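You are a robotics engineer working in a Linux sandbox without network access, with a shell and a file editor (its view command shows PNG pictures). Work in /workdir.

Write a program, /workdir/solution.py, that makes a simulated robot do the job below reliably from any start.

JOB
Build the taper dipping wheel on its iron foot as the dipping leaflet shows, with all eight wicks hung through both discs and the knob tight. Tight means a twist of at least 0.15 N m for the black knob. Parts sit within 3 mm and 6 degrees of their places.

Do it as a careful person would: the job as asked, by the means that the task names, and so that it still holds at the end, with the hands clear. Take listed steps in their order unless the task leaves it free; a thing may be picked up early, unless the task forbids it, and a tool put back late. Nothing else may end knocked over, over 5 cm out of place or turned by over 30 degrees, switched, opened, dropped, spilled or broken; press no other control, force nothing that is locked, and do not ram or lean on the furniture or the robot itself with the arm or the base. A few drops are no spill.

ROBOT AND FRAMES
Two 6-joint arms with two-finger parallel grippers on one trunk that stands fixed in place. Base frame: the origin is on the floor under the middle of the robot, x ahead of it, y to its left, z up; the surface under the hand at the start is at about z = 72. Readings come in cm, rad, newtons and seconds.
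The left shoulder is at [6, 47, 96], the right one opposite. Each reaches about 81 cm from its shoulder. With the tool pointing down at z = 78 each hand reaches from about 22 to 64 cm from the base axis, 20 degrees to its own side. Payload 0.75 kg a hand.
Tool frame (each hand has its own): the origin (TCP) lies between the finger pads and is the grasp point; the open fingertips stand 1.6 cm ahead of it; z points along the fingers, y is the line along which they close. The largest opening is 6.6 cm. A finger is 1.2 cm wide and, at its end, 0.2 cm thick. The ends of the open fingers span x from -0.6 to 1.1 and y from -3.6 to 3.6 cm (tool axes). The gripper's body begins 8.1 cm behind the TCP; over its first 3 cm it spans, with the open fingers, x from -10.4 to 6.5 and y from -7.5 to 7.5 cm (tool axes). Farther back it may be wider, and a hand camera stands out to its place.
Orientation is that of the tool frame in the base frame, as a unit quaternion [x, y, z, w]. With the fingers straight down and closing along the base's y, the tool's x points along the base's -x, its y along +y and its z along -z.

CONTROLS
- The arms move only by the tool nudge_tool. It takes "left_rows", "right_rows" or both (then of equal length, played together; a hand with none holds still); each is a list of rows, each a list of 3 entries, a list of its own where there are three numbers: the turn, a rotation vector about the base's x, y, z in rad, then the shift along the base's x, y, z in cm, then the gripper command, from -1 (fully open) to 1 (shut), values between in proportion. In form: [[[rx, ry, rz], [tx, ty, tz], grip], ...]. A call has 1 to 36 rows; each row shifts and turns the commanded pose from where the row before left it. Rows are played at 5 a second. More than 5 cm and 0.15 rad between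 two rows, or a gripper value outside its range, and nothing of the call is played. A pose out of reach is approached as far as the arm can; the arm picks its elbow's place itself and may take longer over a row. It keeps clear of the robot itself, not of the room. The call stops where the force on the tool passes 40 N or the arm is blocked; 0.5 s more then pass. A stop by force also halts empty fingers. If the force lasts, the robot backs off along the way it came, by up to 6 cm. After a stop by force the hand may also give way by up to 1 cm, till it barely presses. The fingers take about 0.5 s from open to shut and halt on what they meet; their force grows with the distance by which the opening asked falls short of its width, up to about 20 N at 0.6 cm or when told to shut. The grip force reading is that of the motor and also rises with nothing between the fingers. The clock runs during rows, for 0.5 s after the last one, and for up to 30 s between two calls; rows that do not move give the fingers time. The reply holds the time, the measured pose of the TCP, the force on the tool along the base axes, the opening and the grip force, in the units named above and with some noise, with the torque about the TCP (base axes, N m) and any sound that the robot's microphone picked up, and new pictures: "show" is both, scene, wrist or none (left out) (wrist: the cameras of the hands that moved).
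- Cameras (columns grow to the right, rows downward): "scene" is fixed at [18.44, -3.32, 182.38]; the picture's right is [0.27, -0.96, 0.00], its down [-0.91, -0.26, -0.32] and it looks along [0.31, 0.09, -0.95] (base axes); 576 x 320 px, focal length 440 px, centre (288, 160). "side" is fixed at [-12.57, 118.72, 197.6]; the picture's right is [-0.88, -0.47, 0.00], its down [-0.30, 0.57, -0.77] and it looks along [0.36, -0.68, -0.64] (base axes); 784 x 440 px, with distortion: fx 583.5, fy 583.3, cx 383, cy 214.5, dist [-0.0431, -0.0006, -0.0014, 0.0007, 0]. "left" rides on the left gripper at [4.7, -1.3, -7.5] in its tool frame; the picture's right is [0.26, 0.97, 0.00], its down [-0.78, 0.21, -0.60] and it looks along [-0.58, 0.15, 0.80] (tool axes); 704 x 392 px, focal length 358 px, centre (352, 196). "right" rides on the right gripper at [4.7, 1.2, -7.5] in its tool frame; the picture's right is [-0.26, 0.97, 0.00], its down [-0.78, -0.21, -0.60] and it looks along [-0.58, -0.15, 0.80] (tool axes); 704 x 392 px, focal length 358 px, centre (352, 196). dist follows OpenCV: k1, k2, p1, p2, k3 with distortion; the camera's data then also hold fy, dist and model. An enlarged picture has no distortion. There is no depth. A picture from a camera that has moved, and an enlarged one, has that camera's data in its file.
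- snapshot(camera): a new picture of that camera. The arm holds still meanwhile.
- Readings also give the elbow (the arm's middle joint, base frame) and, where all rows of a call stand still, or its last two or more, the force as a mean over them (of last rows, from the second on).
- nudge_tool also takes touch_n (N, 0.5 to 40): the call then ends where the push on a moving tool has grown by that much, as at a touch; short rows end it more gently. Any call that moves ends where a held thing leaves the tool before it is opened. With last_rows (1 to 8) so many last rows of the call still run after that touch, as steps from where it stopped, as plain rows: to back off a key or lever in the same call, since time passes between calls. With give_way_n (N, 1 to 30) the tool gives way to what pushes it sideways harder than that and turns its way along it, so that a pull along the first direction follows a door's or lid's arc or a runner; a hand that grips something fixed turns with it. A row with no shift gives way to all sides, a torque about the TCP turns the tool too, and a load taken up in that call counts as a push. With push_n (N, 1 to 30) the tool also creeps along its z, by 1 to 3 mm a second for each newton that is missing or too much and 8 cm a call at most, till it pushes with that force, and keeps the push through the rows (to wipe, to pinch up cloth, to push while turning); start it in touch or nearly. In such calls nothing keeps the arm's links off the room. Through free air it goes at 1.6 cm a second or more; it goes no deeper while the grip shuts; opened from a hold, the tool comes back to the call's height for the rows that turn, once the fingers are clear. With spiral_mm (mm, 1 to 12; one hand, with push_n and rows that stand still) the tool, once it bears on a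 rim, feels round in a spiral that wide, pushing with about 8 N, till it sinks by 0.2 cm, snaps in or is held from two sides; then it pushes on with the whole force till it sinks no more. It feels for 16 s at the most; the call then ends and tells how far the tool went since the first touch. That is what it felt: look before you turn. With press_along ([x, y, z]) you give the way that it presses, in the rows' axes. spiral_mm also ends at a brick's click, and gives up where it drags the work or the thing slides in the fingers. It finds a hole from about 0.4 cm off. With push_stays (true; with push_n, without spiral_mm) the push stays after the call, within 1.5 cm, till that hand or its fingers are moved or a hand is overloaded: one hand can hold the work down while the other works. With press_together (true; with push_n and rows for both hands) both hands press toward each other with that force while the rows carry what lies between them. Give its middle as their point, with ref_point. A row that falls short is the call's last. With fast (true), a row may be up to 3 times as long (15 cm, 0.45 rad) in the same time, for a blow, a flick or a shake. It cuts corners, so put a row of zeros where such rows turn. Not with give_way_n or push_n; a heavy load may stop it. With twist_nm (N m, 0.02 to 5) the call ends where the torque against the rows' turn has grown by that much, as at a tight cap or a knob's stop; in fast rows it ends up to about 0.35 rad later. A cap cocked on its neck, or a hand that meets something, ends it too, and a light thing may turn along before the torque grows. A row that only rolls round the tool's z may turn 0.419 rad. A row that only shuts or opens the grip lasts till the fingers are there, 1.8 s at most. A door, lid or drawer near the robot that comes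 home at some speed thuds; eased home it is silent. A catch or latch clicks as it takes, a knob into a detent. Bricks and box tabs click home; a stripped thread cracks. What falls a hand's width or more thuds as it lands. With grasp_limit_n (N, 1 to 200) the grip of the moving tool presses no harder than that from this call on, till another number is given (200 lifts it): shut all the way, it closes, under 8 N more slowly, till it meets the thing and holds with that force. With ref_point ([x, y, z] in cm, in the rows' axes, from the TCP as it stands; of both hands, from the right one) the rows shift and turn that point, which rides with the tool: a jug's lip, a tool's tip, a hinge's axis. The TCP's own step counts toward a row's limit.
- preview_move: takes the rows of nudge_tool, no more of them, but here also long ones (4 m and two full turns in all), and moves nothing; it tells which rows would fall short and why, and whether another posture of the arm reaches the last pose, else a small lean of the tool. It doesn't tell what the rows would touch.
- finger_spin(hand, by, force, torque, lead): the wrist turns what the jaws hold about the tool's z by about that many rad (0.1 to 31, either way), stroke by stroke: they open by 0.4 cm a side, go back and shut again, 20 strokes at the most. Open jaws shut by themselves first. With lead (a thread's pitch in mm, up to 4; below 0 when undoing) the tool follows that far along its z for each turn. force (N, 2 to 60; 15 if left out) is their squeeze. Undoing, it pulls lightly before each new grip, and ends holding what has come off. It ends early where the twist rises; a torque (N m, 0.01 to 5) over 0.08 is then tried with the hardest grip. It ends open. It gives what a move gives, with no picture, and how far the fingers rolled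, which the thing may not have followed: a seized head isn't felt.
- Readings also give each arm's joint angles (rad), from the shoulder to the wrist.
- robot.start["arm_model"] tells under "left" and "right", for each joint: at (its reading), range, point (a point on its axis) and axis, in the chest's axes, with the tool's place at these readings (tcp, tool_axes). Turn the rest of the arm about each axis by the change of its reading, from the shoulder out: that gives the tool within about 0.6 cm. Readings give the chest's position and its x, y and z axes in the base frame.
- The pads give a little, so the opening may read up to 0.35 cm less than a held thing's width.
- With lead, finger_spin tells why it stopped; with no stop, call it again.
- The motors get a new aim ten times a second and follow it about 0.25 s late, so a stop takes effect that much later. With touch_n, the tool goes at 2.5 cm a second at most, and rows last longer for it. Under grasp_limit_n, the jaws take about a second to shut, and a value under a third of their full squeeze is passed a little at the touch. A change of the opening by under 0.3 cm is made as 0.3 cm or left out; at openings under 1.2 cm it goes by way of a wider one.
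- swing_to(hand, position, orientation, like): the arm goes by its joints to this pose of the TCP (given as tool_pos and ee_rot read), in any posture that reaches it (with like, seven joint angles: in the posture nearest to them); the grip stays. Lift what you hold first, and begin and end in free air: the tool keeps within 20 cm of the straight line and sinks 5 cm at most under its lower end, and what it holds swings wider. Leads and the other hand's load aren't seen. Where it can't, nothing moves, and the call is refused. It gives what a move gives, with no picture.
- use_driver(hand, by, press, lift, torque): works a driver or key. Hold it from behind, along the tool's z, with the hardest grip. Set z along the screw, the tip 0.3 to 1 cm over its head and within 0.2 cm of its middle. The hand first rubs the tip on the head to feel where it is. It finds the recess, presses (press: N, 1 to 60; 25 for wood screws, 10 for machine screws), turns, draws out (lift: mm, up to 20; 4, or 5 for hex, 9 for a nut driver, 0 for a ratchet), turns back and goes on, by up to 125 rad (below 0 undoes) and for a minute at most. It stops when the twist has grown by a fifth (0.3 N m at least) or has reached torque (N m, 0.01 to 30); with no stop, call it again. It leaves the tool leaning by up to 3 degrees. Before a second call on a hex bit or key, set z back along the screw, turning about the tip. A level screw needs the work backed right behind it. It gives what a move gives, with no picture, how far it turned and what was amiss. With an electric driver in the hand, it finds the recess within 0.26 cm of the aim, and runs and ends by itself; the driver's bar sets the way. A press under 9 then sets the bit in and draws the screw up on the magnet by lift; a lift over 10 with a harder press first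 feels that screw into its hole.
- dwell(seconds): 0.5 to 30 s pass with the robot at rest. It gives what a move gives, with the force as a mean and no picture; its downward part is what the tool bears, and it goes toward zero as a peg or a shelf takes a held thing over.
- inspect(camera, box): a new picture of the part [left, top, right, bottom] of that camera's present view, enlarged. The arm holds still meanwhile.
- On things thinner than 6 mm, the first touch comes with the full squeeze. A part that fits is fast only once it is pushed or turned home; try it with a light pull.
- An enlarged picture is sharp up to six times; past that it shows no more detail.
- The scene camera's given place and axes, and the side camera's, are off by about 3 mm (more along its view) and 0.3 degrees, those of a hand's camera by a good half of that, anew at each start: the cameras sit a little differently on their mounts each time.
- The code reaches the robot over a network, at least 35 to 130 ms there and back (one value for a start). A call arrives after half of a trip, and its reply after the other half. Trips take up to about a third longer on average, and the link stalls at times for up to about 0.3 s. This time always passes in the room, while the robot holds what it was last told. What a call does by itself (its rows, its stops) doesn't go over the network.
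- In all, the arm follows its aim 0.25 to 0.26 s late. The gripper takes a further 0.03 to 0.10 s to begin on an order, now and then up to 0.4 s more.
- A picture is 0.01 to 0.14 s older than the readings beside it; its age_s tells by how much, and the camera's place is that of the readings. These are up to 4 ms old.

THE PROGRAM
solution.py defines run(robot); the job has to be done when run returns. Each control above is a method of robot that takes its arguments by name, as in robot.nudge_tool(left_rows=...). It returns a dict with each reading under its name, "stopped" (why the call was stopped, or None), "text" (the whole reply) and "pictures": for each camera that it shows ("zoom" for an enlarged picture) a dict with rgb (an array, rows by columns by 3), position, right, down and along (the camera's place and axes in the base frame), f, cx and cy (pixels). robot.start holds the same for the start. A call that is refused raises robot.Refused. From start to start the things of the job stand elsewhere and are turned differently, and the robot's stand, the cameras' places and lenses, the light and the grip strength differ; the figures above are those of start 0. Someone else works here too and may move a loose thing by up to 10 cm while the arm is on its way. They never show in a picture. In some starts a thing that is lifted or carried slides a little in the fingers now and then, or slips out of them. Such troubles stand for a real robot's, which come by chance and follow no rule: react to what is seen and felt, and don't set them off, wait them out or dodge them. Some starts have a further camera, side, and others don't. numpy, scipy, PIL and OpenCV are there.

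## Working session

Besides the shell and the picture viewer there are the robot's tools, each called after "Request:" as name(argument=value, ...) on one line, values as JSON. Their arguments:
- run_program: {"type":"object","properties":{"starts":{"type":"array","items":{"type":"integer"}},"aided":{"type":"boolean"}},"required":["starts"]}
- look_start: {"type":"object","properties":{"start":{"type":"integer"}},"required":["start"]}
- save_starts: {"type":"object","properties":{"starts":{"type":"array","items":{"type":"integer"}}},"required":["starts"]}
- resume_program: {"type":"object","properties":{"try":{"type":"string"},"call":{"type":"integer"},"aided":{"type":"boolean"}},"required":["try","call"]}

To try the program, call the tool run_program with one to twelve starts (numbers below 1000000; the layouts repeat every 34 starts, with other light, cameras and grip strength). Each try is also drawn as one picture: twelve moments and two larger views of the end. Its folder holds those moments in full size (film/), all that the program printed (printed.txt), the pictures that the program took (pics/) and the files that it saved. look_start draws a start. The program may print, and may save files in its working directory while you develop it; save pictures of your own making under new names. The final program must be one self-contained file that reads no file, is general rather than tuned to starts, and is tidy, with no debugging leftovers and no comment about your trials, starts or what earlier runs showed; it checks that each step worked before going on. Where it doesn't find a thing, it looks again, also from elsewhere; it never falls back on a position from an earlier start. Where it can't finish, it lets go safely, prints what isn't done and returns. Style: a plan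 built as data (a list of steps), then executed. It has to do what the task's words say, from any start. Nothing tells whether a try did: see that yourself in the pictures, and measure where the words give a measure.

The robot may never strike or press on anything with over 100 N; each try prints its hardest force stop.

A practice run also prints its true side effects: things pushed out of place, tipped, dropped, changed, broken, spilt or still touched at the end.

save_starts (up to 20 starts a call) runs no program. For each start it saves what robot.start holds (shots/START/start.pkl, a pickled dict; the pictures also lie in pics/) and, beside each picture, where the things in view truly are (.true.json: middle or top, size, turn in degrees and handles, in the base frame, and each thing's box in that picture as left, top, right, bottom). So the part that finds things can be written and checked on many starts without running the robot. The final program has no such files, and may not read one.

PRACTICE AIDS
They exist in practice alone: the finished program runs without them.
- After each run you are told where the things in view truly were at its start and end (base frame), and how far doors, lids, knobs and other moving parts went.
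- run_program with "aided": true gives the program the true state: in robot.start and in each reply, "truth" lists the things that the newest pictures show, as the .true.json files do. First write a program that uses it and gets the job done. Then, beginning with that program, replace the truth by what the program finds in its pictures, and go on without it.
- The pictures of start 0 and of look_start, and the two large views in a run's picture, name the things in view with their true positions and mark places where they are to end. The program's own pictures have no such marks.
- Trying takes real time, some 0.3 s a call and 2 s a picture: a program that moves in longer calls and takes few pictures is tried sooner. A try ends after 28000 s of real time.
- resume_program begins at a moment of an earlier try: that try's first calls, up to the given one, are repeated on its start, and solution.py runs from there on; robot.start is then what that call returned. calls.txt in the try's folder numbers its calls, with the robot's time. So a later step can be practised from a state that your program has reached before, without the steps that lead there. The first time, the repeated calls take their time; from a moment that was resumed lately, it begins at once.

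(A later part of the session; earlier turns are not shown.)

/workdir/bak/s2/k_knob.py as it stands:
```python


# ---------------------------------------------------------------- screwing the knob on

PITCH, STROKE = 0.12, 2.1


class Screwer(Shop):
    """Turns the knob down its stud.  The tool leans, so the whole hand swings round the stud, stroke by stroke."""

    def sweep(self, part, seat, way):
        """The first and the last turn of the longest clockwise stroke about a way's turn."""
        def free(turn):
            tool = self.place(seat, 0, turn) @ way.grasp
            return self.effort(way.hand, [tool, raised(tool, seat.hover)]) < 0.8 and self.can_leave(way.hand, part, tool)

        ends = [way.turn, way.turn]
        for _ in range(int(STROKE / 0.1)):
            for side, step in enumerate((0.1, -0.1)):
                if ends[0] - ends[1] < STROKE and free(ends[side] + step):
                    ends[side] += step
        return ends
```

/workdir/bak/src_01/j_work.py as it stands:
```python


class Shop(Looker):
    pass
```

```bash
cd /workdir && cat src/g_hand.py src/h_move.py
```

```text
# ---------------------------------------------------------------- driving an arm

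JITTER = spread(0.003, 0.07)
STIFFNESS = np.array([200.0, 200.0, 200.0, 30.0, 60.0, 20.0])
FOREARM_SHAPE = Shape(box((-2.6, 2.6), (-3.4, 3.4), (-3, FOREARM + 2)))
UPPER_ARM_SHAPE = Shape(box((-3, 7), (-4, 4), (-3, 33)))


class Drive:
    """Makes rows for joint angles.  It learns each joint's dead band and sag and leads the joint by them."""

    def __init__(self, linkage, q):
        self.linkage = linkage
        self.terms = 1e-3 * np.array([3.0, 1.0, 8.5, 3.5, 3.0, 3.5, 19.0, 22.0, 10.0, 3.0])
        self.cov = np.diag(np.r_[np.zeros(6), 1e-3 * np.array([0.8, 2, 1.5, 1, 1, 1, 3, 4, 3, 2])] ** 2)
        self.restart(q)

    def restart(self, q):
        self.sense = np.zeros(6)
        self.command = self.linkage.tool(q - self.lags(q) @ self.terms)
        self.cov[:6] = self.cov[:, :6] = 0
        self.cov[:6, :6] = spread(0.012, 0.5)

    def lags(self, q):
        """How far each joint rests from its aim, for each of the terms."""
        weight = self.linkage.weight(q)
        rows = np.c_[np.diag(-self.sense), np.zeros((6, 4))]
        rows[1, 6] = -self.sense[1] * abs(weight[0])
        rows[[1, 2, 4], [7, 8, 9]] = weight
        return rows

    def rows(self, q, path, grips, force=np.zeros(3)):
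        rows, self.sense = [], np.zeros(6)
        for goal, grip in zip(path, grips):
            twist = np.zeros(6)
            if np.any(goal != q):
                self.sense = np.clip(self.sense + (goal - q) / 0.0015, -1, 1)
                spring = self.linkage.jacobian(goal, self.command[:3, 3])[3:].T @ force / 100 / STIFFNESS
                aim = self.linkage.tool(goal - self.lags(goal) @ self.terms + spring)
                twist = between(self.command, aim)
                twist /= max(1, np.linalg.norm(twist[:3]) / 0.148, np.linalg.norm(twist[3:]) / 4.9)
                self.command, q = nudged(self.command, twist), goal
            rows.append([twist[:3].tolist(), twist[3:].tolist(), float(grip)])
        return rows

    def learn(self, q, goal):
        """Takes in where a move through free air has ended."""
        if np.abs(q - goal).max() > 0.25:
            return self.restart(q)
        back = np.linalg.pinv(self.linkage.jacobian(goal, self.command[:3, 3]))
        own = block_diag(self.command[:3, :3], np.eye(3))
        rows = np.c_[back @ own, self.lags(goal)]
        noise = back @ JITTER @ back.T + np.diag((0.001 + 0.012 * (1 - np.abs(self.sense))) ** 2)
        self.cov += np.diag(np.r_[np.full(3, 4e-4), np.full(3, 0.02), np.full(10, 2e-4)] ** 2)
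        gain = np.linalg.solve(rows @ self.cov @ rows.T + noise, rows @ self.cov).T
        change = gain @ (q - goal)
        self.cov -= gain @ rows @ self.cov
        self.command = nudged(self.command, own @ change[:6])
        self.terms += change[6:]


class Hand:
    """An arm with its gripper.  Its errors are joint offsets, flex under its weight and a shift of its base."""

    PRIOR = np.diag(np.r_[DEG * np.array([0.8, 0.7, 0.7, 2.5, 2.0, 2.5, 0.4, 0.4, 0.3]), 0.3, 0.2, 0.25] ** 2)

    def __init__(self, side, reply):
        self.side, self.linkage = side, Linkage(side)
        self.errors, self.load, self.grip = np.zeros(12), None, -1.0
        self.read(reply)
        self.drive = Drive(self.linkage, self.q)
        self.eye = Eye(side, reply["pictures"][side], self)

    def read(self, reply):
        self.reading = pose(Rotation.from_quat(reply[self.side + "_ee_rot"]).as_matrix(), reply[self.side + "_tool_pos"])
        self.q = self.linkage.solve(self.reading)
        roll = reply[self.side + "_joint angles"][4]
        if abs(wrap(self.q[3] - roll)) > np.pi / 2:
            self.q[3:] = wrap(self.q[3] + np.pi), -self.q[4], wrap(self.q[5] + np.pi)
        self.opening = reply[self.side + "_gripper_width"]
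        self.force = np.array(reply[self.side + "_wrist_force"])
        self.roll_torque = -self.reading[:3, 2] @ reply[self.side + "_moment"]
        self.correct(np.zeros(12))

    def correct(self, change):
        self.errors += change
        self.tool = self.tool_at(self.q)
        if self.load:
            self.load.follow()

    def bias(self, q):
        return np.c_[np.eye(6), np.eye(6)[:, [1, 2, 4]] * self.linkage.weight(q)]

    def tool_at(self, q):
        return shift(*self.errors[9:]) @ self.linkage.tool(q + self.bias(q) @ self.errors[:9])

    def aim(self, tool):
        """The joint readings at which the tool truly has this pose."""
        q = self.linkage.solve(shift(*-self.errors[9:]) @ tool)
        return q - self.bias(q - self.errors[:6]) @ self.errors[:9]

    def links(self, point):
        return [(self, np.c_[self.linkage.jacobian(self.q, point) @ self.bias(self.q), np.eye(6)[:, 3:]])]

    def shape(self, opening):
        return hand_shape(self.linkage.sign, round(float(opening), 1))

    def bodies(self, q=None, opening=None):
        """The gripper, the forearm and the upper arm."""
        q = self.q if q is None else q
        frames = self.linkage.frames(q)
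        return [Body(self.shape(self.opening if opening is None else opening), self.tool_at(q), 0.2),
                Body(FOREARM_SHAPE, frames[2], 0.5), Body(UPPER_ARM_SHAPE, frames[1], 0.5)]

    def line(self, goal, start=None):
        """Joint angles along the straight way to a pose."""
        start = self.tool if start is None else start
        twist = between(start, goal)
        count = int(max(np.linalg.norm(twist[:3]) / 0.1, np.linalg.norm(twist[3:]) / 1.5)) + 1
        return [self.aim(nudged(start, twist * k / count)) for k in range(1, count + 1)]

    def paced(self, way, pace):
        """One set of joint angles for each row along a way, eased in and out."""
        way = np.array([self.q] + list(way))
        tools = [self.linkage.tool(q) for q in way]
        twists = np.array([between(a, b) for a, b in zip(tools, tools[1:])])
        lengths = np.max([np.linalg.norm(twists[:, :3], axis=1) / 0.125, np.linalg.norm(twists[:, 3:], axis=1) / 3.6,
                          np.abs(np.diff(way, axis=0)).max(1) / 0.18], axis=0) / pace + 1e-9
        for count in itertools.count(1):
            speeds = np.minimum(np.minimum(np.arange(count) + 1, count - np.arange(count)) / 3, 1)
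            if speeds.sum() >= lengths.sum():
                break
        marks = np.cumsum(speeds) * lengths.sum() / speeds.sum()
        return np.array([np.interp(marks, np.r_[0, np.cumsum(lengths)], joint) for joint in way.T]).T


def strain(q):
    """How awkward a posture is: near a straight elbow, a straight wrist or a joint's end."""
    near = np.maximum(1 - np.minimum(q - JOINT_LOW, JOINT_HIGH - q) / [0.3, 0.1, 0.5, 0.8, 0.35, 0.4], 0)
    return near @ near + 0.12 * q[3] ** 2 + 0.03 * q[5] ** 2


# ---------------------------------------------------------------- moving

ROBOT = [Body(Shape(box((-30, 17.3), (-62, 62), (78, 84.2))), np.eye(4))] + [
    Body(Shape(Drum(8.0, 84, 93)), shift(SHOULDER[0], side * SHOULDER[1])) for side in (-1, 1)]
NEXT_PLACE = [Body(Shape(box((30, 100), (53, 110), (TABLE, TABLE + 8))), np.eye(4))]
ARCHES = [(0, 0), (0.08, 0), (0.16, 0), (0.16, 0.2), (0.26, 0.1), (0.3, 0.35), (0.4, 0.2)]
STRIDES = np.array([30, 30, 20, 6, 12, 6])
ROOM = 1.3


def steps(start, goal, least=1):
    """Postures about 2 cm apart on the straight way in joint space, without the start."""
    return np.linspace(start, goal, int(np.abs(goal - start) @ STRIDES) + least + 1)[1:]


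def detour(start, goal, clear):
    """A way of clear postures, found by growing a tree from each end till they meet; None without one."""
    chance, trees = np.random.default_rng(0), ([[start]], [[goal]])
    for k in range(400):
        target = start + chance.random() * (goal - start) + chance.normal(0, [0.2, 0.25, 0.3, 0.35, 0.35, 0.4])
        target, tips = np.clip(target, JOINT_LOW, JOINT_HIGH), {}
        for side in (k % 2, 1 - k % 2):
            branch = min(trees[side], key=lambda nodes: np.abs(nodes[-1] - target) @ STRIDES)
            grown = list(itertools.takewhile(clear, steps(branch[-1], target)))
            if not grown:
                break
            tips[side], target = branch + grown[-1:], grown[-1]
            trees[side].append(tips[side])
        if len(tips) == 2 and np.allclose(tips[0][-1], tips[1][-1]):
            nodes, way = tips[0][1:] + tips[1][-2::-1], [start]
            while nodes:
                far = next((n for n in range(len(nodes) - 1, 0, -1) if all(map(clear, steps(way[-1], nodes[n])))), 0)
                way, nodes = way + list(steps(way[-1], nodes[far])), nodes[far + 1:]
            return np.array(way[1:])
    return None


class Mover:
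    """Moves the hands clear of the things on the bench."""

    def __init__(self, robot, parts):
        self.robot, self.parts, self.belief = robot, parts, Belief()
        self.left, self.right = self.hands = [Hand(side, robot.start) for side in ("left", "right")]
        self.scene = Eye("scene", robot.start["pictures"]["scene"])
        for hand in self.hands:
            self.belief.enrol(hand, Hand.PRIOR)
            self.belief.enrol(hand.eye, spread(0.15 * DEG, 0.18))
        self.belief.enrol(self.scene, spread(0.35 * DEG, (0.35, 0.35, 0.6)))
        for part in parts:
            self.belief.enrol(part, spread(0.1, 1.0))
        self.named = {part.name: part for part in parts}

    def call(self, control, **arguments):
        try:
            reply = getattr(self.robot, control)(**arguments)
        except self.robot.Refused as refusal:
            for hand in self.hands:
                hand.drive.restart(hand.q)
            raise Trouble(f"a call was refused: {refusal}") from refusal
        for hand in self.hands:
            if hand.side + "_tool_pos" in reply:
                hand.read(reply)
        return reply

    def other(self, hand):
        return self.left if hand is self.right else self.right

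    def known(self, *left_out):
        return [part for part in self.parts if part.pose is not None and part not in left_out]

    def play(self, hand, path, grips=None, free=True, force=np.zeros(3), **options):
        """Plays one row for each set of joint angles.  Returns why it stopped, or None."""
        grips = [hand.grip] * len(path) if grips is None else grips
        hand.grip = grips[-1]
        rows = hand.drive.rows(hand.q, path, grips, force)
        for first in range(0, len(rows), 36):
            stopped = self.call("nudge_tool", **{hand.side + "_rows": rows[first:first + 36]}, **options)["stopped"]
            if stopped:
                hand.drive.restart(hand.q)
            if hand.load and hand.opening < hand.load.kind.width - 0.7:
                raise Trouble(f"the {hand.load.name} has slipped out")
            if stopped:
                return stopped
        if free and hand.drive.sense.any():
            hand.drive.learn(hand.q, path[-1])
        return None

    def move(self, hand, way, pace=1.0, opening=None):
        """Moves through free air.  The jaws narrow to an opening as it sets out, or widen to it on arrival."""
        path, grip = hand.paced(way, pace), hand.grip if opening is None else grip_for(opening)
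        stopped = self.play(hand, list(path) + [path[-1]], [max(grip, hand.grip)] * len(path) + [grip])
        if stopped:
            raise Trouble(f"the {hand.side} hand was stopped: {stopped}")

    def jaws(self, hand, opening):
        self.play(hand, [hand.q] * 3, [grip_for(opening)] * 3)

    def settle(self, hand, goal, point, tolerance=0.07, tries=6):
        """Brings the tool to a pose, till a point that rides with it is off by less than the tolerance."""
        local = carry(inverse(goal), point)
        for attempt in range(tries + 1):
            miss = carry(hand.tool, local) - point
            if attempt == tries or (np.hypot(*miss[:2]) < tolerance and abs(miss[2]) < 2 * tolerance
                                    and np.linalg.norm(between(hand.tool, goal)[:3]) < 0.2 * tolerance):
                return
            self.move(hand, hand.line(goal), 0.5)

    def clearance(self, hand, q, opening, ignore=(), load=None, floor=None, arms=True):
        """How much room a posture leaves.  More is asked of what lies farther from the fingertips."""
        gripper, forearm, _ = hand.bodies(q, opening)
        movers = [gripper, forearm] + ([Body(load[0].shape, gripper.pose @ load[1])] if load else [])
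        obstacles = [(b, 0.0) for b in self.known(hand.load, *ignore) + ROBOT + NEXT_PLACE]
        if arms:
            obstacles += [(b, 2.0) for b in self.other(hand).bodies()]
        tip, least = carry(gripper.pose, PINCH), 5.0

        def asked(points):
            return np.clip(0.1 + 0.05 * (np.linalg.norm(points - tip, axis=1) - opening / 2), 0.1, 1.2)

        for mover in movers:
            skin = carry(mover.pose, mover.shape.skin)
            margin = asked(skin)
            least = min(least, (skin[:, 2] - (TABLE + MAT if floor is None else floor) - margin).min())
            for obstacle, extra in obstacles:
                if least < -1:
                    return least
                reach = obstacle.shape.ball[1] + extra + least + 1.2
                if np.linalg.norm(mover.middle - obstacle.middle) > mover.shape.ball[1] + reach:
                    continue
                near = np.linalg.norm(skin - obstacle.middle, axis=1) < reach + 2
                if near.any():
                    theirs = carry(obstacle.pose, obstacle.shape.skin)
                    gaps = np.r_[obstacle.shape.distance(carry(inverse(obstacle.pose), skin[near])) - margin[near],
                                 mover.shape.distance(carry(inverse(mover.pose), theirs)) - asked(theirs)]
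                    least = min(least, gaps.min() - extra)
        return least

    def route(self, hand, goal, thorough=True):
        """A way in joint space to a posture, arched or bent as needed to clear things; None without one."""
        load = (hand.load, hand.load.grip) if hand.load else None
        ends = [(hand.tool_at(q)[:3, 3], self.clearance(hand, q, hand.opening, load=load) - 0.15) for q in (hand.q, goal)]

        def clear(q):
            place = hand.tool_at(q)[:3, 3]
            wanted = min([ROOM] + [room + 0.15 * np.linalg.norm(place - end) for end, room in ends])
            return self.clearance(hand, q, hand.opening, load=load) >= wanted

        along = np.linspace(0, 1, len(steps(hand.q, goal, 8)) + 1)[1:, None]
        for rise, fold in ARCHES:
            arch = np.sin(np.pi / 2 * np.minimum(np.minimum(along, 1 - along) / 0.3, 1))
            travel = np.clip((along - 0.1) / 0.8, 0, 1) if rise else along
            way = hand.q + travel * (goal - hand.q) + arch * [0, -rise, fold, 0, rise - fold, 0]
            way = np.clip(way, np.minimum(JOINT_LOW, np.minimum(hand.q, goal)), np.maximum(JOINT_HIGH, np.maximum(hand.q, goal)))
            if all(clear(q) for first in range(4) for q in way[first::4]):
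                return way
        return detour(hand.q, goal, clear) if thorough else None

    def make_room(self, hand, postures):
        """Sends the other hand away if it is near any of these postures."""
        idle = self.other(hand)
        if not idle.load and min(apart(hand.bodies(q, OPEN)[:2], idle.bodies()) for q in postures) < 4:
            self.park(idle)

    def travel(self, hand, goal, opening=None):
        """Takes a hand to a posture; the other one gives way if it has to."""
        self.make_room(hand, [goal])
        way, pace = self.route(hand, goal, False), 0.8 if hand.load else 1.0
        if way is None and not self.other(hand).load:
            self.park(self.other(hand))
            way = self.route(hand, goal, False)
        if way is None:
            way, pace = self.route(hand, goal), 0.5
        if way is None:
            raise Trouble(f"there is no clear way for the {hand.side} hand")
        self.move(hand, way, pace, opening)

    def park(self, hand):
        sign = hand.linkage.sign
        rest = hand.aim(shift(36, -36 * sign, TABLE + 32) @ turn_z(0.35 * sign) @ turn_y(np.pi - 0.3))
        if np.abs(rest - hand.q).max() > 0.05:
            way = self.route(hand, rest)
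            if way is None:
                raise Trouble(f"the {hand.side} hand has no clear way back")
            self.move(hand, way, 0.8)


def apart(bodies, others):
    return min(b.shape.distance(carry(inverse(b.pose) @ a.pose, a.shape.skin)).min() for a in bodies for b in others)


def grip_for(opening):
    return float(np.clip(1 - 2 * opening / OPEN, -1, 1))
```

```bash
cd /workdir && cat src/i_look.py
```

```text
# ---------------------------------------------------------------- looking

VIEW_NOISE = spread(0.1 * DEG, 0.045)
SEEN, SURE = 0.5, 0.58


@dataclass
class Fitting:
    """How well each part lies on a picture's edges, how unlikely that is, and what it teaches."""
    shares: list
    surprise: float
    lesson: tuple

    @property
    def good(self):
        return min(self.shares) > SEEN and self.surprise < 35 + 10 * len(self.shares)


def on_bench(points):
    return (points[..., 0] > 17) & (points[..., 0] < 100) & (np.abs(points[..., 1] + 5) < 57)


class Looker(Mover):
    """Finds things and measures where they are."""

    def place(self, seat, height=0.0, turn=0.0):
        base = self.named[seat.base].pose if seat.base else np.eye(4)
        return base @ raised(seat.pose, height) @ turn_z(turn)

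    def sit(self, part, seat, turn=0.0, proud=0.0):
        part.seat, part.turn, part.proud, part.lift = seat, turn, proud, seat.hover
        self.belief.tie(part, self.named[seat.base], raised(seat.pose, proud) @ turn_z(turn), seat.play)

    def stack(self, base):
        """A part and all that sits on it, from the bottom up."""
        return [base] + [p for part in self.parts if part.seat and part.seat.base == base.name for p in self.stack(part)]

    def root(self, part):
        return self.root(self.named[part.seat.base]) if part.seat else part

    def shake(self, base):
        """Allows for a stack having shifted within its play."""
        self.belief.loosen(base, spread((0, 0, 0.004), (0.04, 0.04, 0)))
        for part in self.stack(base)[1:]:
            self.sit(part, part.seat, part.turn, part.proud)

    def blockers(self, eye):
        return self.known() + ROBOT + [b for hand in self.hands if hand is not eye.hand for b in hand.bodies()]

    def vantage(self, hand, point, bodies, distance=24, elevations=(30, 22, 40, 55), avoid=(), shun=()):
        """A clear posture from which a hand's camera sees the bodies well, unlike the azimuths to avoid."""
        others, busy = self.blockers(hand.eye), self.other(hand).load
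        shun = list(shun) + (self.other(hand).bodies() if busy else [])
        bearing = np.arctan2(*(point - hand.linkage.base)[1::-1])
        options = []
        for turn, (rank, elevation), far in itertools.product(
                DEG * np.arange(-75, 76, 15), enumerate(elevations), (0, 5, 11, 18)):
            tool = hand.eye.looking(point, distance + far, elevation * DEG, bearing + turn)
            q = hand.aim(tool)
            if within_range(q):
                repeat = sum(np.cos(bearing + turn - azimuth) ** 2 for azimuth in avoid)
                options.append((strain(q) + 0.15 * rank + 0.04 * far + 0.1 * turn ** 2 + 2 * repeat, q, tool))
        best, least = None, np.inf
        for cost, q, tool in sorted(options, key=lambda option: option[0]):
            if cost >= least:
                break
            lens = hand.eye.lens(tool)
            bare = Lens(lens.pose, lens.f, lens.centre + 5000, lens.size + 10000)
            for body in bodies:
                whole = bare.edges(body, [b for b in bodies if b is not body], 8)[:, 7].sum()
                cost += 3 * (1 - lens.edges(body, others, 8)[:, 7].sum() / max(whole, 1)) / len(bodies)
            if (cost < least and self.clearance(hand, q, OPEN, arms=False) > 1.0
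                    and (not shun or apart(hand.bodies(q, OPEN)[:2], shun) > 4.2)
                    and (not busy or self.route(hand, q, False) is not None)):
                best, least = q, cost
        return best

    def picture(self, eye, points=None, border=1.0):
        """A view of the camera, enlarged round the points."""
        if points is not None:
            lens = eye.lens()
            pixels, depth = lens.project(points)
            half = np.ptp(pixels, axis=0) / 2 + border * lens.f / np.median(depth)
            half = lens.size / 2 * max((2 * half / lens.size).max(), 1 / 5.8)
            if half[0] < 0.45 * lens.size[0]:
                middle = np.clip((pixels.min(0) + pixels.max(0)) / 2, half, lens.size - half)
                corners = [int(v) for v in np.r_[middle - half, middle + half]]
                return eye.view(self.call("inspect", camera=eye.name, box=corners)["pictures"]["zoom"])
        return eye.view(self.call("snapshot", camera=eye.name)["pictures"][eye.name])

    def doubts(self, eye, view, parts):
        """The rows that tie a view and parts to the belief, and the joint covariance of their twists."""
        rows = np.vstack([self.belief.rows(eye.links(view))] + [self.belief.rows(p.links()) for p in parts])
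        noise = [VIEW_NOISE]
        for part in parts:
            sight = part.middle - view.eye
            noise.append(spread(0.1 * DEG, 0.012) + block_diag(
                np.zeros((3, 3)), np.outer(sight, sight) * (0.005 / part.kind.girth) ** 2))
        return rows, rows @ self.belief.cov @ rows.T + block_diag(*noise)

    def trial(self, eye, view, parts, reach):
        """Fits parts to a view without keeping the result."""
        things, others = [view] + parts, self.blockers(eye)
        centre = [thing.pose for thing in things]
        rows, prior = self.doubts(eye, view, parts)
        if reach > 0.45:
            view.pose = shift(*-best_shift(view, parts, reach, others, np.clip(reach / 12, 0.1, 0.3))[1]) @ view.pose
        left = fit(view, parts, prior, np.clip(reach, 0.25, 0.7), others, centre)
        shares = [agreement(view, part, others) for part in parts]
        twists = np.concatenate([between(a, b.pose) for a, b in zip(centre, things)])
        for thing, start in zip(things, centre):
            thing.pose = start
        return Fitting(shares, twists @ np.linalg.solve(prior, twists), (rows, prior, twists, left))

    def keep(self, view, fitting):
        self.belief.learn(*fitting.lesson)
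        view.pose = nudged(view.pose, fitting.lesson[2][:6])

    def reach(self, eye, parts):
        """How far from where they are expected the parts may show."""
        lens = eye.lens()
        prior, most = self.doubts(eye, lens, parts)[1], 0.0
        for k, part in enumerate(parts, 1):
            rows = np.c_[-np.cross(part.middle - lens.eye, np.eye(3)), -np.eye(3),
                         np.cross(part.middle - part.pose[:3, 3], np.eye(3)), np.eye(3)]
            slots = np.r_[0:6, 6 * k:6 * k + 6]
            most = max(most, np.linalg.eigvalsh(rows @ prior[np.ix_(slots, slots)] @ rows.T)[-1])
        return min(3.2 * np.sqrt(most), 7.0)

    def study(self, eye, view, parts):
        """Learns from those of the parts that a view shows where they are expected.  Returns these."""
        others = self.blockers(eye)
        parts = [p for p in parts if view.edges(p, others)[:, 7].sum() > 15]
        while parts:
            fitting = self.trial(eye, view, parts, self.reach(eye, parts))
            if fitting.good:
                self.keep(view, fitting)
                break
            parts.pop(int(np.argmin(fitting.shares)))
        return parts

    def look(self, eye, parts, points=None):
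        if points is None:
            points = np.vstack([carry(p.pose, p.shape.corners) for p in parts])
        return self.study(eye, self.picture(eye, points, 0.5 + self.reach(eye, parts)), parts)

    def paints(self, eye, view, *paints):
        """The points of the bench in a coarse view, and for each paint a mask of where it shows."""
        rgb = cv2.resize(view.rgb, None, fx=0.5, fy=0.5, interpolation=cv2.INTER_AREA) + 8
        pixels = np.dstack(np.meshgrid(np.arange(rgb.shape[1]), np.arange(rgb.shape[0]))) * 2 + 0.5
        ground = view.on_level(pixels, TABLE + MAT + 0.15)
        free = view.shows(ground.reshape(-1, 3), self.blockers(eye)).reshape(rgb.shape[:2])
        bench = free & on_bench(ground)
        if bench.sum() < 500:
            return [ground] + [np.zeros(free.shape, np.uint8) for _ in paints]
        tones = np.log(np.dstack([rgb[..., 0] / rgb[..., 1], rgb[..., 2] / rgb[..., 1], rgb.mean(2)]))
        dullness = tones[bench][:, :2].max(1)
        tones -= np.median(tones[bench][dullness < np.percentile(dullness, 25)], axis=0)
        return [ground] + [np.uint8(PAINTS[paint](*tones.transpose(2, 0, 1)) & free) for paint in paints]

    def bare_spots(self, radius):
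        """Places where the fixed camera sees nothing but table within a radius."""
        view = self.picture(self.scene)
        ground, green = self.paints(self.scene, view, "green")
        room = cv2.distanceTransform(cv2.medianBlur(green, 3), cv2.DIST_L2, 3) * 2 * view.project(ground)[1] / view.f
        cells = np.unique(np.round(ground[(room > radius + 0.7) & on_bench(ground)][:, :2]), axis=0)
        return np.c_[cells, np.full(len(cells), TABLE)]

    def blobs(self, eye, view, kind):
        """The places on the bench where a view shows about as much of a paint as the kind has."""
        ground, green, mask = self.paints(eye, view, "green", kind.paint)
        top = ground[cv2.erode(green, np.ones((4, 4))) > 0][:, :2]
        top = cv2.convexHull(np.float32(top)) if len(top) > 50 else None
        if kind.area[0] > 4:
            mask = cv2.morphologyEx(mask, cv2.MORPH_OPEN, np.ones((2, 2)))
        found = []
        for contour in cv2.findContours(cv2.dilate(mask, np.ones((2, 2))), cv2.RETR_EXTERNAL, cv2.CHAIN_APPROX_SIMPLE)[0]:
            rim = view.on_level(contour[:, 0] * 2 - 0.5, TABLE + kind.spot)
            moments = cv2.moments(cv2.convexHull(rim[:, :2].astype(np.float32)))
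            if kind.area[0] < moments["m00"] < kind.area[1]:
                place = np.array([moments["m10"] / moments["m00"], moments["m01"] / moments["m00"], TABLE])
                solid = cv2.contourArea(rim[:, :2].astype(np.float32)) / moments["m00"]
                if top is not None and on_bench(place) and cv2.pointPolygonTest(top, place[:2], True) > -0.3 * kind.girth ** 2:
                    found.append((abs(np.log(moments["m00"] ** 2 / np.prod(kind.area))) - 3 * solid, place))
        return [place for _, place in sorted(found, key=lambda blob: blob[0])]

    def recognise(self, eye, view, part, place):
        """Tries the part's ways of resting near a place, and keeps the best if it fits."""
        kind, others, guesses = part.kind, self.blockers(eye), []
        size, loose = kind.shape.ball[1], MAT / 2 * (kind.width > 0)
        for rest in kind.rests:
            guess = shift(*place) @ raised(rest, loose)
            score, offset = best_shift(view, [Body(kind.shape, guess)], 0.8 + 0.35 * size, others, 0.07 + 0.015 * size)
            ray = place + offset - view.eye
            guesses.append((score, shift(*(offset - ray * offset[2] / ray[2])) @ guess))
        best = [guess for _, guess in sorted(guesses, key=lambda guess: -guess[0])[:4]]
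        return self.likeliest(eye, view, part, best, spread((kind.rock, kind.rock, 0.15), (4, 4, 0.05 + loose)))

    def likeliest(self, eye, view, part, guesses, doubt, least=SURE):
        """Tries poses of a part and keeps the one that fits best.  If none fits, all stays as it was."""
        before, trials = (part.pose, part.grip, part.seat, self.belief.cov.copy()), []
        for guess in guesses:
            self.suppose(part, guess, doubt)
            trials.append((self.trial(eye, view, [part], 0.45), guess))
        fitting, guess = max(trials, key=lambda trial: trial[0].shares[0] * trial[0].good)
        if fitting.good and fitting.shares[0] > least:
            self.suppose(part, guess, doubt)
            self.keep(view, fitting)
            return True
        part.pose, part.grip, part.seat, self.belief.cov = before
        return False

    def suppose(self, part, guess, doubt):
        """Sets a part's pose.  The doubt is in the base's axes, or in those of the tool that holds it."""
        part.pose, part.seat = guess, None
        if part.holder:
            part.grip = inverse(part.holder.tool) @ guess
        axes = both(part.grip if part.holder else guess)
        self.belief.reset(part, axes.T @ doubt @ axes + spread((0, 0, 0.15), 0))

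    def spot(self, eye, view, part):
        """Seeks a part in a view, and takes a closer picture of what may be it."""
        middle, size = part.shape.ball
        for place in self.blobs(eye, view, part.kind)[:3]:
            closer = self.picture(eye, [place + part.kind.spot * UP], 1.0 + 1.2 * size)
            if self.recognise(eye, closer, part, place):
                return True
        return False

    def gauge_fingers(self, hand, view):
        """Finds how the camera sits on its hand from the fingertips in its picture."""
        tips = Body(fingertip_shape(hand.linkage.sign, round(hand.opening, 2)), hand.tool)
        rows = np.vstack([self.belief.rows([(hand.eye, both(hand.tool))]), self.belief.rows([])])
        prior = rows @ self.belief.cov @ rows.T + block_diag(spread(1e-3, 0.01), spread(0.003, 0.03))
        centre, screens, view.screens = [view.pose, tips.pose], view.screens, []
        view.pose = shift(*-best_shift(view, [tips], 0.6, grain=0.04)[1]) @ view.pose
        left = fit(view, [tips], prior, 0.2, centre=centre)
        good = agreement(view, tips) > 0.7
        if good:
            self.belief.learn(rows, prior, np.r_[between(centre[0], view.pose), between(centre[1], tips.pose)], left)
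        view.pose, view.screens = centre[0], screens
        return good

    def watch(self, hand, point, bodies, **wishes):
        """Takes a hand to where it sees the bodies.  Returns whether there is such a place."""
        q = self.vantage(hand, point, bodies, **wishes)
        if q is not None:
            self.travel(hand, q, OPEN)
        return q is not None

    def free_hands(self, point):
        """The empty hands that can get near a point, the nearer one first."""
        hands = sorted(self.hands, key=lambda hand: np.linalg.norm(hand.linkage.base - point))
        return [hand for hand in hands if not hand.load and np.linalg.norm(hand.linkage.base - point) < 95]

    def sees(self, part):
        """Whether a part shows where it is believed to be, in the view of an empty hand."""
        for hand in self.free_hands(part.middle):
            if self.watch(hand, part.middle, [part], distance=30, elevations=(45, 35, 55)):
                self.shake(self.root(part))
                if part in self.look(hand.eye, self.stack(self.root(part)), carry(part.pose, part.shape.corners)):
                    return True
        return False

    def find(self, part, last=None):
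        """Seeks a loose part with the hands' cameras, nearest to its last place first."""
        part.pose, part.seat, part.lift = None, None, LIFT
        spots = [np.array([x, y, TABLE]) for x in (46, 32, 62) for y in (0, -24, 26, -42, 44)]
        if last is not None:
            last = np.r_[last[:2], TABLE]
            spots = sorted(spots + [last], key=lambda spot: np.linalg.norm(spot - last))
        for elevations in ((60, 70, 50), (40, 30)):
            for spot in spots:
                for hand in self.free_hands(spot)[:1 + (abs(spot[1]) < 15)]:
                    if self.watch(hand, spot, [], distance=40, elevations=elevations):
                        view = self.picture(hand.eye)
                        self.study(hand.eye, view, self.known())
                        if self.spot(hand.eye, view, part) and self.sees(part):
                            return
                        part.pose = None
        raise Trouble(f"the {part.name} is nowhere to be seen")
```

```bash
cd /workdir && cat src/j_work.py src/k_knob.py
```

```text
# ---------------------------------------------------------------- picking and placing

SPINS = 24
SPIN = 2 * np.pi / SPINS
LEANS = DEG * np.array([-90, -75, -60, -45, -30, -15, 0, 10, 20, 28, 35, 42, 50, 58, 66, 75, 90])
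ALL_LEANS = DEG * np.arange(-150, 151, 5)
STANDOFF, STRADDLE, RELEASE = 6.0, 1.5, 0.9


@dataclass(frozen=True, eq=False)
class Seat:
    """A pose on a base part, or on the table.  What goes there starts to slide in at the height `entry` over it."""
    base: str
    pose: np.ndarray
    entry: float
    hover: float  # at this height it is well clear of the base
    play: np.ndarray = None  # how loosely it sits
    gap: float = 0.15  # how far off centre it still finds its way in
    drops: tuple = (0.0,)  # the heights at which it may be let go
    thread: float = 0.0  # the height from which it is screwed down


@dataclass
class Way:
    """How a part is taken to its seat: the hand, its pose on the part, the part's turn and its last drop."""
    hand: Hand
    grasp: np.ndarray
    turn: float
    drop: float
    notches: int = 0  # how far it is turned on its thread in one stroke


def grasp_pose(kind, lean):
    """The tool's pose in a part's frame that pinches its axis."""
    depth = ((FINGERTIPS - PINCH) @ [np.sin(lean), 0, np.cos(lean)]).max()
    return shift(z=kind.ledge + depth) @ turn_y(np.pi - lean) @ shift(*-PINCH)


def backed(tool, distance):
    return tool @ shift(z=-distance)


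def around(point, reach):
    return point + reach * np.r_[np.eye(3), -np.eye(3)]


def held_doubt(part):
    """How far a part may have shifted and swung about the point where it is pinched."""
    pinch = carry(inverse(part.grip), PINCH)
    lever = np.block([[np.eye(3), np.zeros((3, 3))], [np.cross(-pinch, np.eye(3)), np.eye(3)]])
    return lever @ spread(0.04, 0.12) @ lever.T


class Shop(Looker):
    """Takes parts to their seats."""

    daring = 0.0  # how much of the usual room round the hand may be missing

    def effort(self, hand, tools):
        postures = [hand.aim(tool) for tool in tools]
        return max(map(strain, postures)) if all(map(within_range, postures)) else np.inf

    def can_take(self, hand, part, tool):
        floor, width = min(carry(part.pose, part.shape.skin)[:, 2].min(), TABLE + MAT) - 0.2, part.kind.width
        return all(self.clearance(hand, hand.aim(backed(tool, back)), opening, floor=floor, arms=False) > -self.daring
                   for back, opening in ((0, width + STRADDLE), (2.5, width + STRADDLE), (STANDOFF, OPEN)))

    def open_leans(self, part):
        """Some of all the leans at which a part can be taken where it is."""
        leans = [lean for lean in ALL_LEANS if any(
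            self.effort(hand, [tool]) < np.inf and self.can_take(hand, part, tool)
            for tool in (part.pose @ turn_z(spin * SPIN) @ grasp_pose(part.kind, lean) for spin in range(SPINS))
            for hand in self.hands)]
        return leans[::len(leans) // 12 + 1]

    def can_leave(self, hand, part, tool):
        width = part.kind.width
        checks = [(backed(tool, back), width + RELEASE) for back in (0, 1.5, 3.5)] + [
            (backed(tool, STANDOFF), OPEN), (raised(tool, 1.5), width), (raised(tool, 3), width)]
        return all(self.clearance(hand, hand.aim(at), opening, [part], floor=TABLE - 0.2, arms=False) > -self.daring
                   for at, opening in checks)

    def choose(self, part, seat, leans=LEANS):
        """The easiest way to take a part, unless it is held, and to put it on a seat with one grip; or None."""
        kind, options, quarter = part.kind, [], SPINS // 4
        fit = quarter if kind.square and seat.base else 1

        def grasp(lean, spin):
            return turn_z(spin * SPIN) @ (inverse(part.grip) if part.holder else grasp_pose(kind, lean))

        for hand, lean in [(part.holder, 0.0)] if part.holder else itertools.product(self.hands, leans):
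            taking = {0: 0.0} if part.holder else {
                spin: self.effort(hand, [tool, backed(tool, STANDOFF), raised(tool, part.lift)])
                for spin in range(0, SPINS, quarter if kind.flat else 1) for tool in [part.pose @ grasp(lean, spin)]}
            taking = {spin: cost for spin, cost in taking.items() if cost < np.inf}
            leaving = np.array([self.effort(hand, [self.place(seat, h) @ grasp(lean, heading) for h in (0, seat.hover)])
                                for heading in range(SPINS if taking else 0)])
            if seat.thread:
                leaving = leaving + sum(np.minimum(np.roll(leaving, k), 1.5) for k in range(-4, 5)) / 2
            options += [(cost + 1.5 * leaving[heading] + 0.3 * drop + 0.4 * (lean - 0.6) ** 2, hand, lean, spin, heading, drop)
                        for heading in np.flatnonzero(leaving < np.inf) for spin, cost in taking.items()
                        for drop in seat.drops if (heading - spin) % fit == 0]
        takes = functools.cache(lambda hand, lean, spin: self.can_take(hand, part, part.pose @ grasp(lean, spin)))
        leaves = functools.cache(lambda hand, lean, heading, drop: self.can_leave(
            hand, part, self.place(seat, drop) @ grasp(lean, heading)))
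        for _, hand, lean, spin, heading, drop in sorted(options, key=lambda option: option[0]):
            if (part.holder or takes(hand, lean, spin)) and leaves(hand, lean, heading, drop):
                return Way(hand, grasp(lean, spin), (heading - spin) * SPIN, drop)
        return None

    def straddle(self, part, way):
        """Looks at a part from close by and sets the open fingers round it."""
        hand, root = way.hand, self.root(part)
        self.travel(hand, hand.aim(backed(part.pose @ way.grasp, STANDOFF)), OPEN)
        self.shake(root)
        seen = self.look(hand.eye, self.stack(root), around(carry(part.pose @ way.grasp, PINCH), 3.0))
        if part not in seen and not (part.home and part.seat is part.home and root in seen):
            raise Trouble(f"the {part.name} is not where it was")
        goal = part.pose @ way.grasp
        self.move(hand, hand.line(backed(goal, 1.5)), 0.5, part.kind.width + STRADDLE)
        self.move(hand, hand.line(goal), 0.3)
        self.settle(hand, goal, carry(goal, PINCH), 0.1)

    def pinch(self, hand, part):
        self.jaws(hand, 0)
        if abs(hand.opening - part.kind.width + 0.15) > 0.4:
            raise Trouble(f"the fingers missed the {part.name}")

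    def take(self, part, way):
        hand = way.hand
        self.make_room(hand, [hand.aim(raised(part.pose @ way.grasp, height)) for height in (0, part.lift)])
        self.straddle(part, way)
        self.pinch(hand, part)
        grip = inverse(hand.tool) @ part.pose
        part.grip = shift(y=-carry(grip, carry(way.grasp, PINCH))[1]) @ grip
        part.holder, part.seat, hand.load = hand, None, part
        part.follow()
        self.belief.reset(part, held_doubt(part))
        self.move(hand, hand.line(raised(hand.tool, part.lift)), 0.35)

    def doubt(self, part, base):
        """The deviation across its axis of a held part's lower end from a base."""
        point = part.pose[:3, 3]
        rows = sum(sign * np.c_[np.cross(point - p.pose[:3, 3], np.eye(3)), np.eye(3)] @ self.belief.rows(p.links())
                   for sign, p in ((1, part), (-1, base)))[:2]
        return np.sqrt(np.linalg.eigvalsh(rows @ self.belief.cov @ rows.T)[-1])

    def track(self, eye, view, part):
        """Takes up a new pose of a held part if it fits a view clearly better: it may have slid or swung."""
        others, pinch = self.blockers(eye), part.holder.tool @ shift(*PINCH)
        others.remove(part)
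        share = self.trial(eye, view, [part], self.reach(eye, [part])).shares[0]
        if share < 0.85:
            swings = [pinch @ turn_y(angle * DEG) @ inverse(pinch) @ part.pose for angle in range(-48, 49, 3)]
            found = [(best_shift(view, [Body(part.shape, swing)], 2.8, others), swing) for swing in swings]
            guesses = [shift(*offset) @ swing for (_, offset), swing in sorted(found, key=lambda f: -f[0][0])[:3]]
            self.likeliest(eye, view, part, guesses, spread(0.08, 0.7), max(SURE, share + 0.1))

    def glance(self, part, seat):
        """The other hand looks at a held part and its seat.  Returns the parts that it saw."""
        eye, base = self.other(part.holder).eye, self.named[seat.base]
        points = np.vstack([carry(part.pose, part.shape.corners), around(self.place(seat, seat.entry)[:3, 3], 4.0)])
        view = self.picture(eye, points, 1.5)
        self.track(eye, view, part)
        return self.study(eye, view, [part] + self.stack(self.root(base)))

    def sight(self, part, seat, way):
        """Has the other hand look from several sides till it is sure how a held part lies to its seat."""
        watcher, base, azimuths, good = self.other(way.hand), self.named[seat.base], [], 0
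        seated = self.place(seat, 0, way.turn) @ inverse(part.grip)
        below = [body for tool in (seated, backed(seated, STANDOFF)) for body in way.hand.bodies(way.hand.aim(tool))]
        middle = (part.middle + self.place(seat, seat.entry)[:3, 3]) / 2
        self.shake(self.root(base))
        for _ in range(5):
            avoid = azimuths or [np.arctan2(*(middle - watcher.linkage.base)[1::-1])]
            if not self.watch(watcher, middle, [part, base], avoid=avoid, shun=below):
                break
            azimuths.append(np.arctan2(*watcher.eye.lens().pose[1::-1, 2]))
            good += {part, base} <= set(self.glance(part, seat))
            if good > 1 and self.doubt(part, base) < 0.3 * seat.gap:
                return
        raise Trouble(f"the {part.name} cannot be seen over its seat")

    def offset(self, part, seat):
        """How high a part is over its seat, and how far its axis passes from the seat's mouth."""
        mouth = carry(inverse(part.pose), self.place(seat, seat.entry)[:3, 3])
        return carry(inverse(self.place(seat)), part.pose[:3, 3])[2], np.hypot(*mouth[:2])

    def slide(self, part, seat, way, start, end):
        """Lowers a held part along its seat in short stretches.  Returns whether nothing held it up."""
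        hand, heights = way.hand, np.linspace(start, end, int(abs(start - end) / 2.5) + 2)
        tools = [self.place(seat, height, way.turn) @ inverse(part.grip) for height in heights]
        for height, last, goal in zip(heights[1:], tools, tools[1:]):
            path = hand.paced(hand.line(goal, last), 0.15)
            if self.play(hand, list(path) + [path[-1]], free=False) or self.offset(part, seat)[0] > height + 0.5:
                return False
        return True

    def line_up(self, part, seat, way):
        """Holds a part just over the mouth of its seat."""
        self.sight(part, seat, way)
        for height, tolerance in ((seat.hover, 0.5), (seat.entry + 0.35, 0.55 * seat.gap)):
            aim = self.place(seat, height, way.turn)
            self.settle(way.hand, aim @ inverse(part.grip), aim[:3, 3], tolerance)

    def insert(self, part, seat, way):
        hand, bite = way.hand, max(seat.entry - 1.2, way.drop)
        self.travel(hand, hand.aim(self.place(seat, seat.hover, way.turn) @ inverse(part.grip)))
        for _ in range(4):
            self.line_up(part, seat, way)
            entered = self.slide(part, seat, way, seat.entry + 0.35, bite)
            self.belief.loosen(part, held_doubt(part) / 4)
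            self.shake(self.root(self.named[seat.base]))
            if entered and part in self.glance(part, seat):
                height, aside = self.offset(part, seat)
                entered = height < (bite + seat.entry) / 2 and aside < 0.15 + seat.gap
                if entered and (bite == way.drop or self.slide(part, seat, way, bite, way.drop)):
                    return
            self.move(hand, hand.line(raised(hand.tool, seat.hover - self.offset(part, seat)[0])), 0.3)
            self.belief.loosen(part, held_doubt(part))
        raise Trouble(f"the {part.name} does not go in")

    def let_go(self, hand, part):
        part.holder = hand.load = None
        self.jaws(hand, part.kind.width + RELEASE)
        self.move(hand, hand.line(backed(hand.tool, STANDOFF)), 0.4, OPEN)

    def confirm(self, part, seat, way, proud=0.0):
        """Looks whether a part that was let go sits in its seat."""
        self.sit(part, seat, way.turn, proud)
        self.shake(self.root(part))
        near = around(carry(part.pose @ way.grasp, PINCH), 5.0)
        if part not in self.look(way.hand.eye, self.stack(self.root(part)), near) and not self.sees(part):
            raise Trouble(f"the {part.name} is not in its seat")


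# ---------------------------------------------------------------- screwing the knob on

NOTCH, NOTCHES = 15 * DEG, 8
LEAST_TWIST, AIMED_TWIST = 0.15, 0.28
MOST_TURNS = 9


def swung(tool, axis, angle):
    return axis @ turn_z(angle) @ inverse(axis) @ tool


def is_tight(torques, tool):
    """Whether the last torques at the wrist, less its friction, show a tight knob."""
    twists = np.r_[np.zeros(5), np.array(torques) - min(np.median(torques), 0.12)] / -tool[2, 2]
    return (twists[-2] > LEAST_TWIST and twists[-1] > AIMED_TWIST) or twists[-5:].min() > 1.3 * LEAST_TWIST


class Screwer(Shop):
    """Turns the knob down its stud.  The tool leans, so the whole hand swings round the stud, stroke by stroke."""

    def sweep(self, part, seat, way):
        """A way like this one that begins with the longest clockwise stroke."""
        def tool(notch):
            return self.place(seat, 0, way.turn + notch * NOTCH) @ way.grasp

        def effort(notch):
            return self.effort(way.hand, [tool(notch), raised(tool(notch), seat.hover), backed(tool(notch), STANDOFF)])

        def free(notch):
            smooth = np.abs(way.hand.aim(tool(notch + 0.5)) - way.hand.aim(tool(notch - 0.5))).max() < 0.8
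            return smooth and effort(notch) < effort(0) + 0.7 and self.can_leave(way.hand, part, tool(notch))

        notches = [0]
        while len(notches) <= NOTCHES:
            notch = min(filter(free, (min(notches) - 1, max(notches) + 1)), key=effort, default=None)
            if notch is None:
                break
            notches.append(notch)
        return replace(way, turn=way.turn + max(notches) * NOTCH, notches=len(notches) - 1)

    def wind(self, seat, way, torques):
        """Swings the shut hand clockwise round the stud, a notch at a time.  Returns whether the knob is tight."""
        hand, start = way.hand, raised(way.hand.tool, -0.2)
        path = [hand.aim(swung(start, self.place(seat), -NOTCH * (k + 1) / 3)) for k in range(3 * way.notches)]
        self.make_room(hand, [hand.q] + path[2::3])
        for first in range(0, len(path), 3):
            stopped = self.play(hand, path[first:first + 3], free=False)
            if stopped:
                raise Trouble(f"the {hand.side} hand was stopped: {stopped}")
            torques.append(hand.roll_torque)
            if is_tight(torques, hand.tool):
                return True
        return False

    def tighten(self, part, seat):
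        """Screws down a knob that is on its stud, and looks whether it has come down all the way."""
        ways = [self.choose(part, seat, [lean]) for lean in LEANS if 0 <= lean < 60 * DEG]
        ways = [self.sweep(part, seat, way) for way in ways if way]
        way = max(ways, key=lambda way: min(way.notches, 7) - 5 * way.grasp[2, 2], default=None)
        if not way or not way.notches:
            raise Trouble(f"no grip turns the {part.name}")
        way = replace(way, grasp=turn_z(way.turn - part.turn) @ way.grasp, turn=part.turn)
        self.straddle(part, way)
        hand, start, torques = way.hand, self.place(seat, part.proud / 2, part.turn) @ way.grasp, []
        back = [hand.aim(swung(start, self.place(seat), -NOTCH * k / 2)) for k in range(2 * way.notches, -1, -1)]
        while len(torques) * NOTCH < MOST_TURNS * 2 * np.pi:
            self.settle(hand, start, carry(start, PINCH), 0.2, 2)
            self.pinch(hand, part)
            if self.wind(seat, way, torques):
                self.let_go(hand, part)
                self.confirm(part, seat, way)
                if self.offset(part, seat)[0] < 0.25:
                    return
                break
            self.jaws(hand, part.kind.width + STRADDLE)
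            self.move(hand, back, 0.9)
        raise Trouble(f"the {part.name} is not down tight")
```

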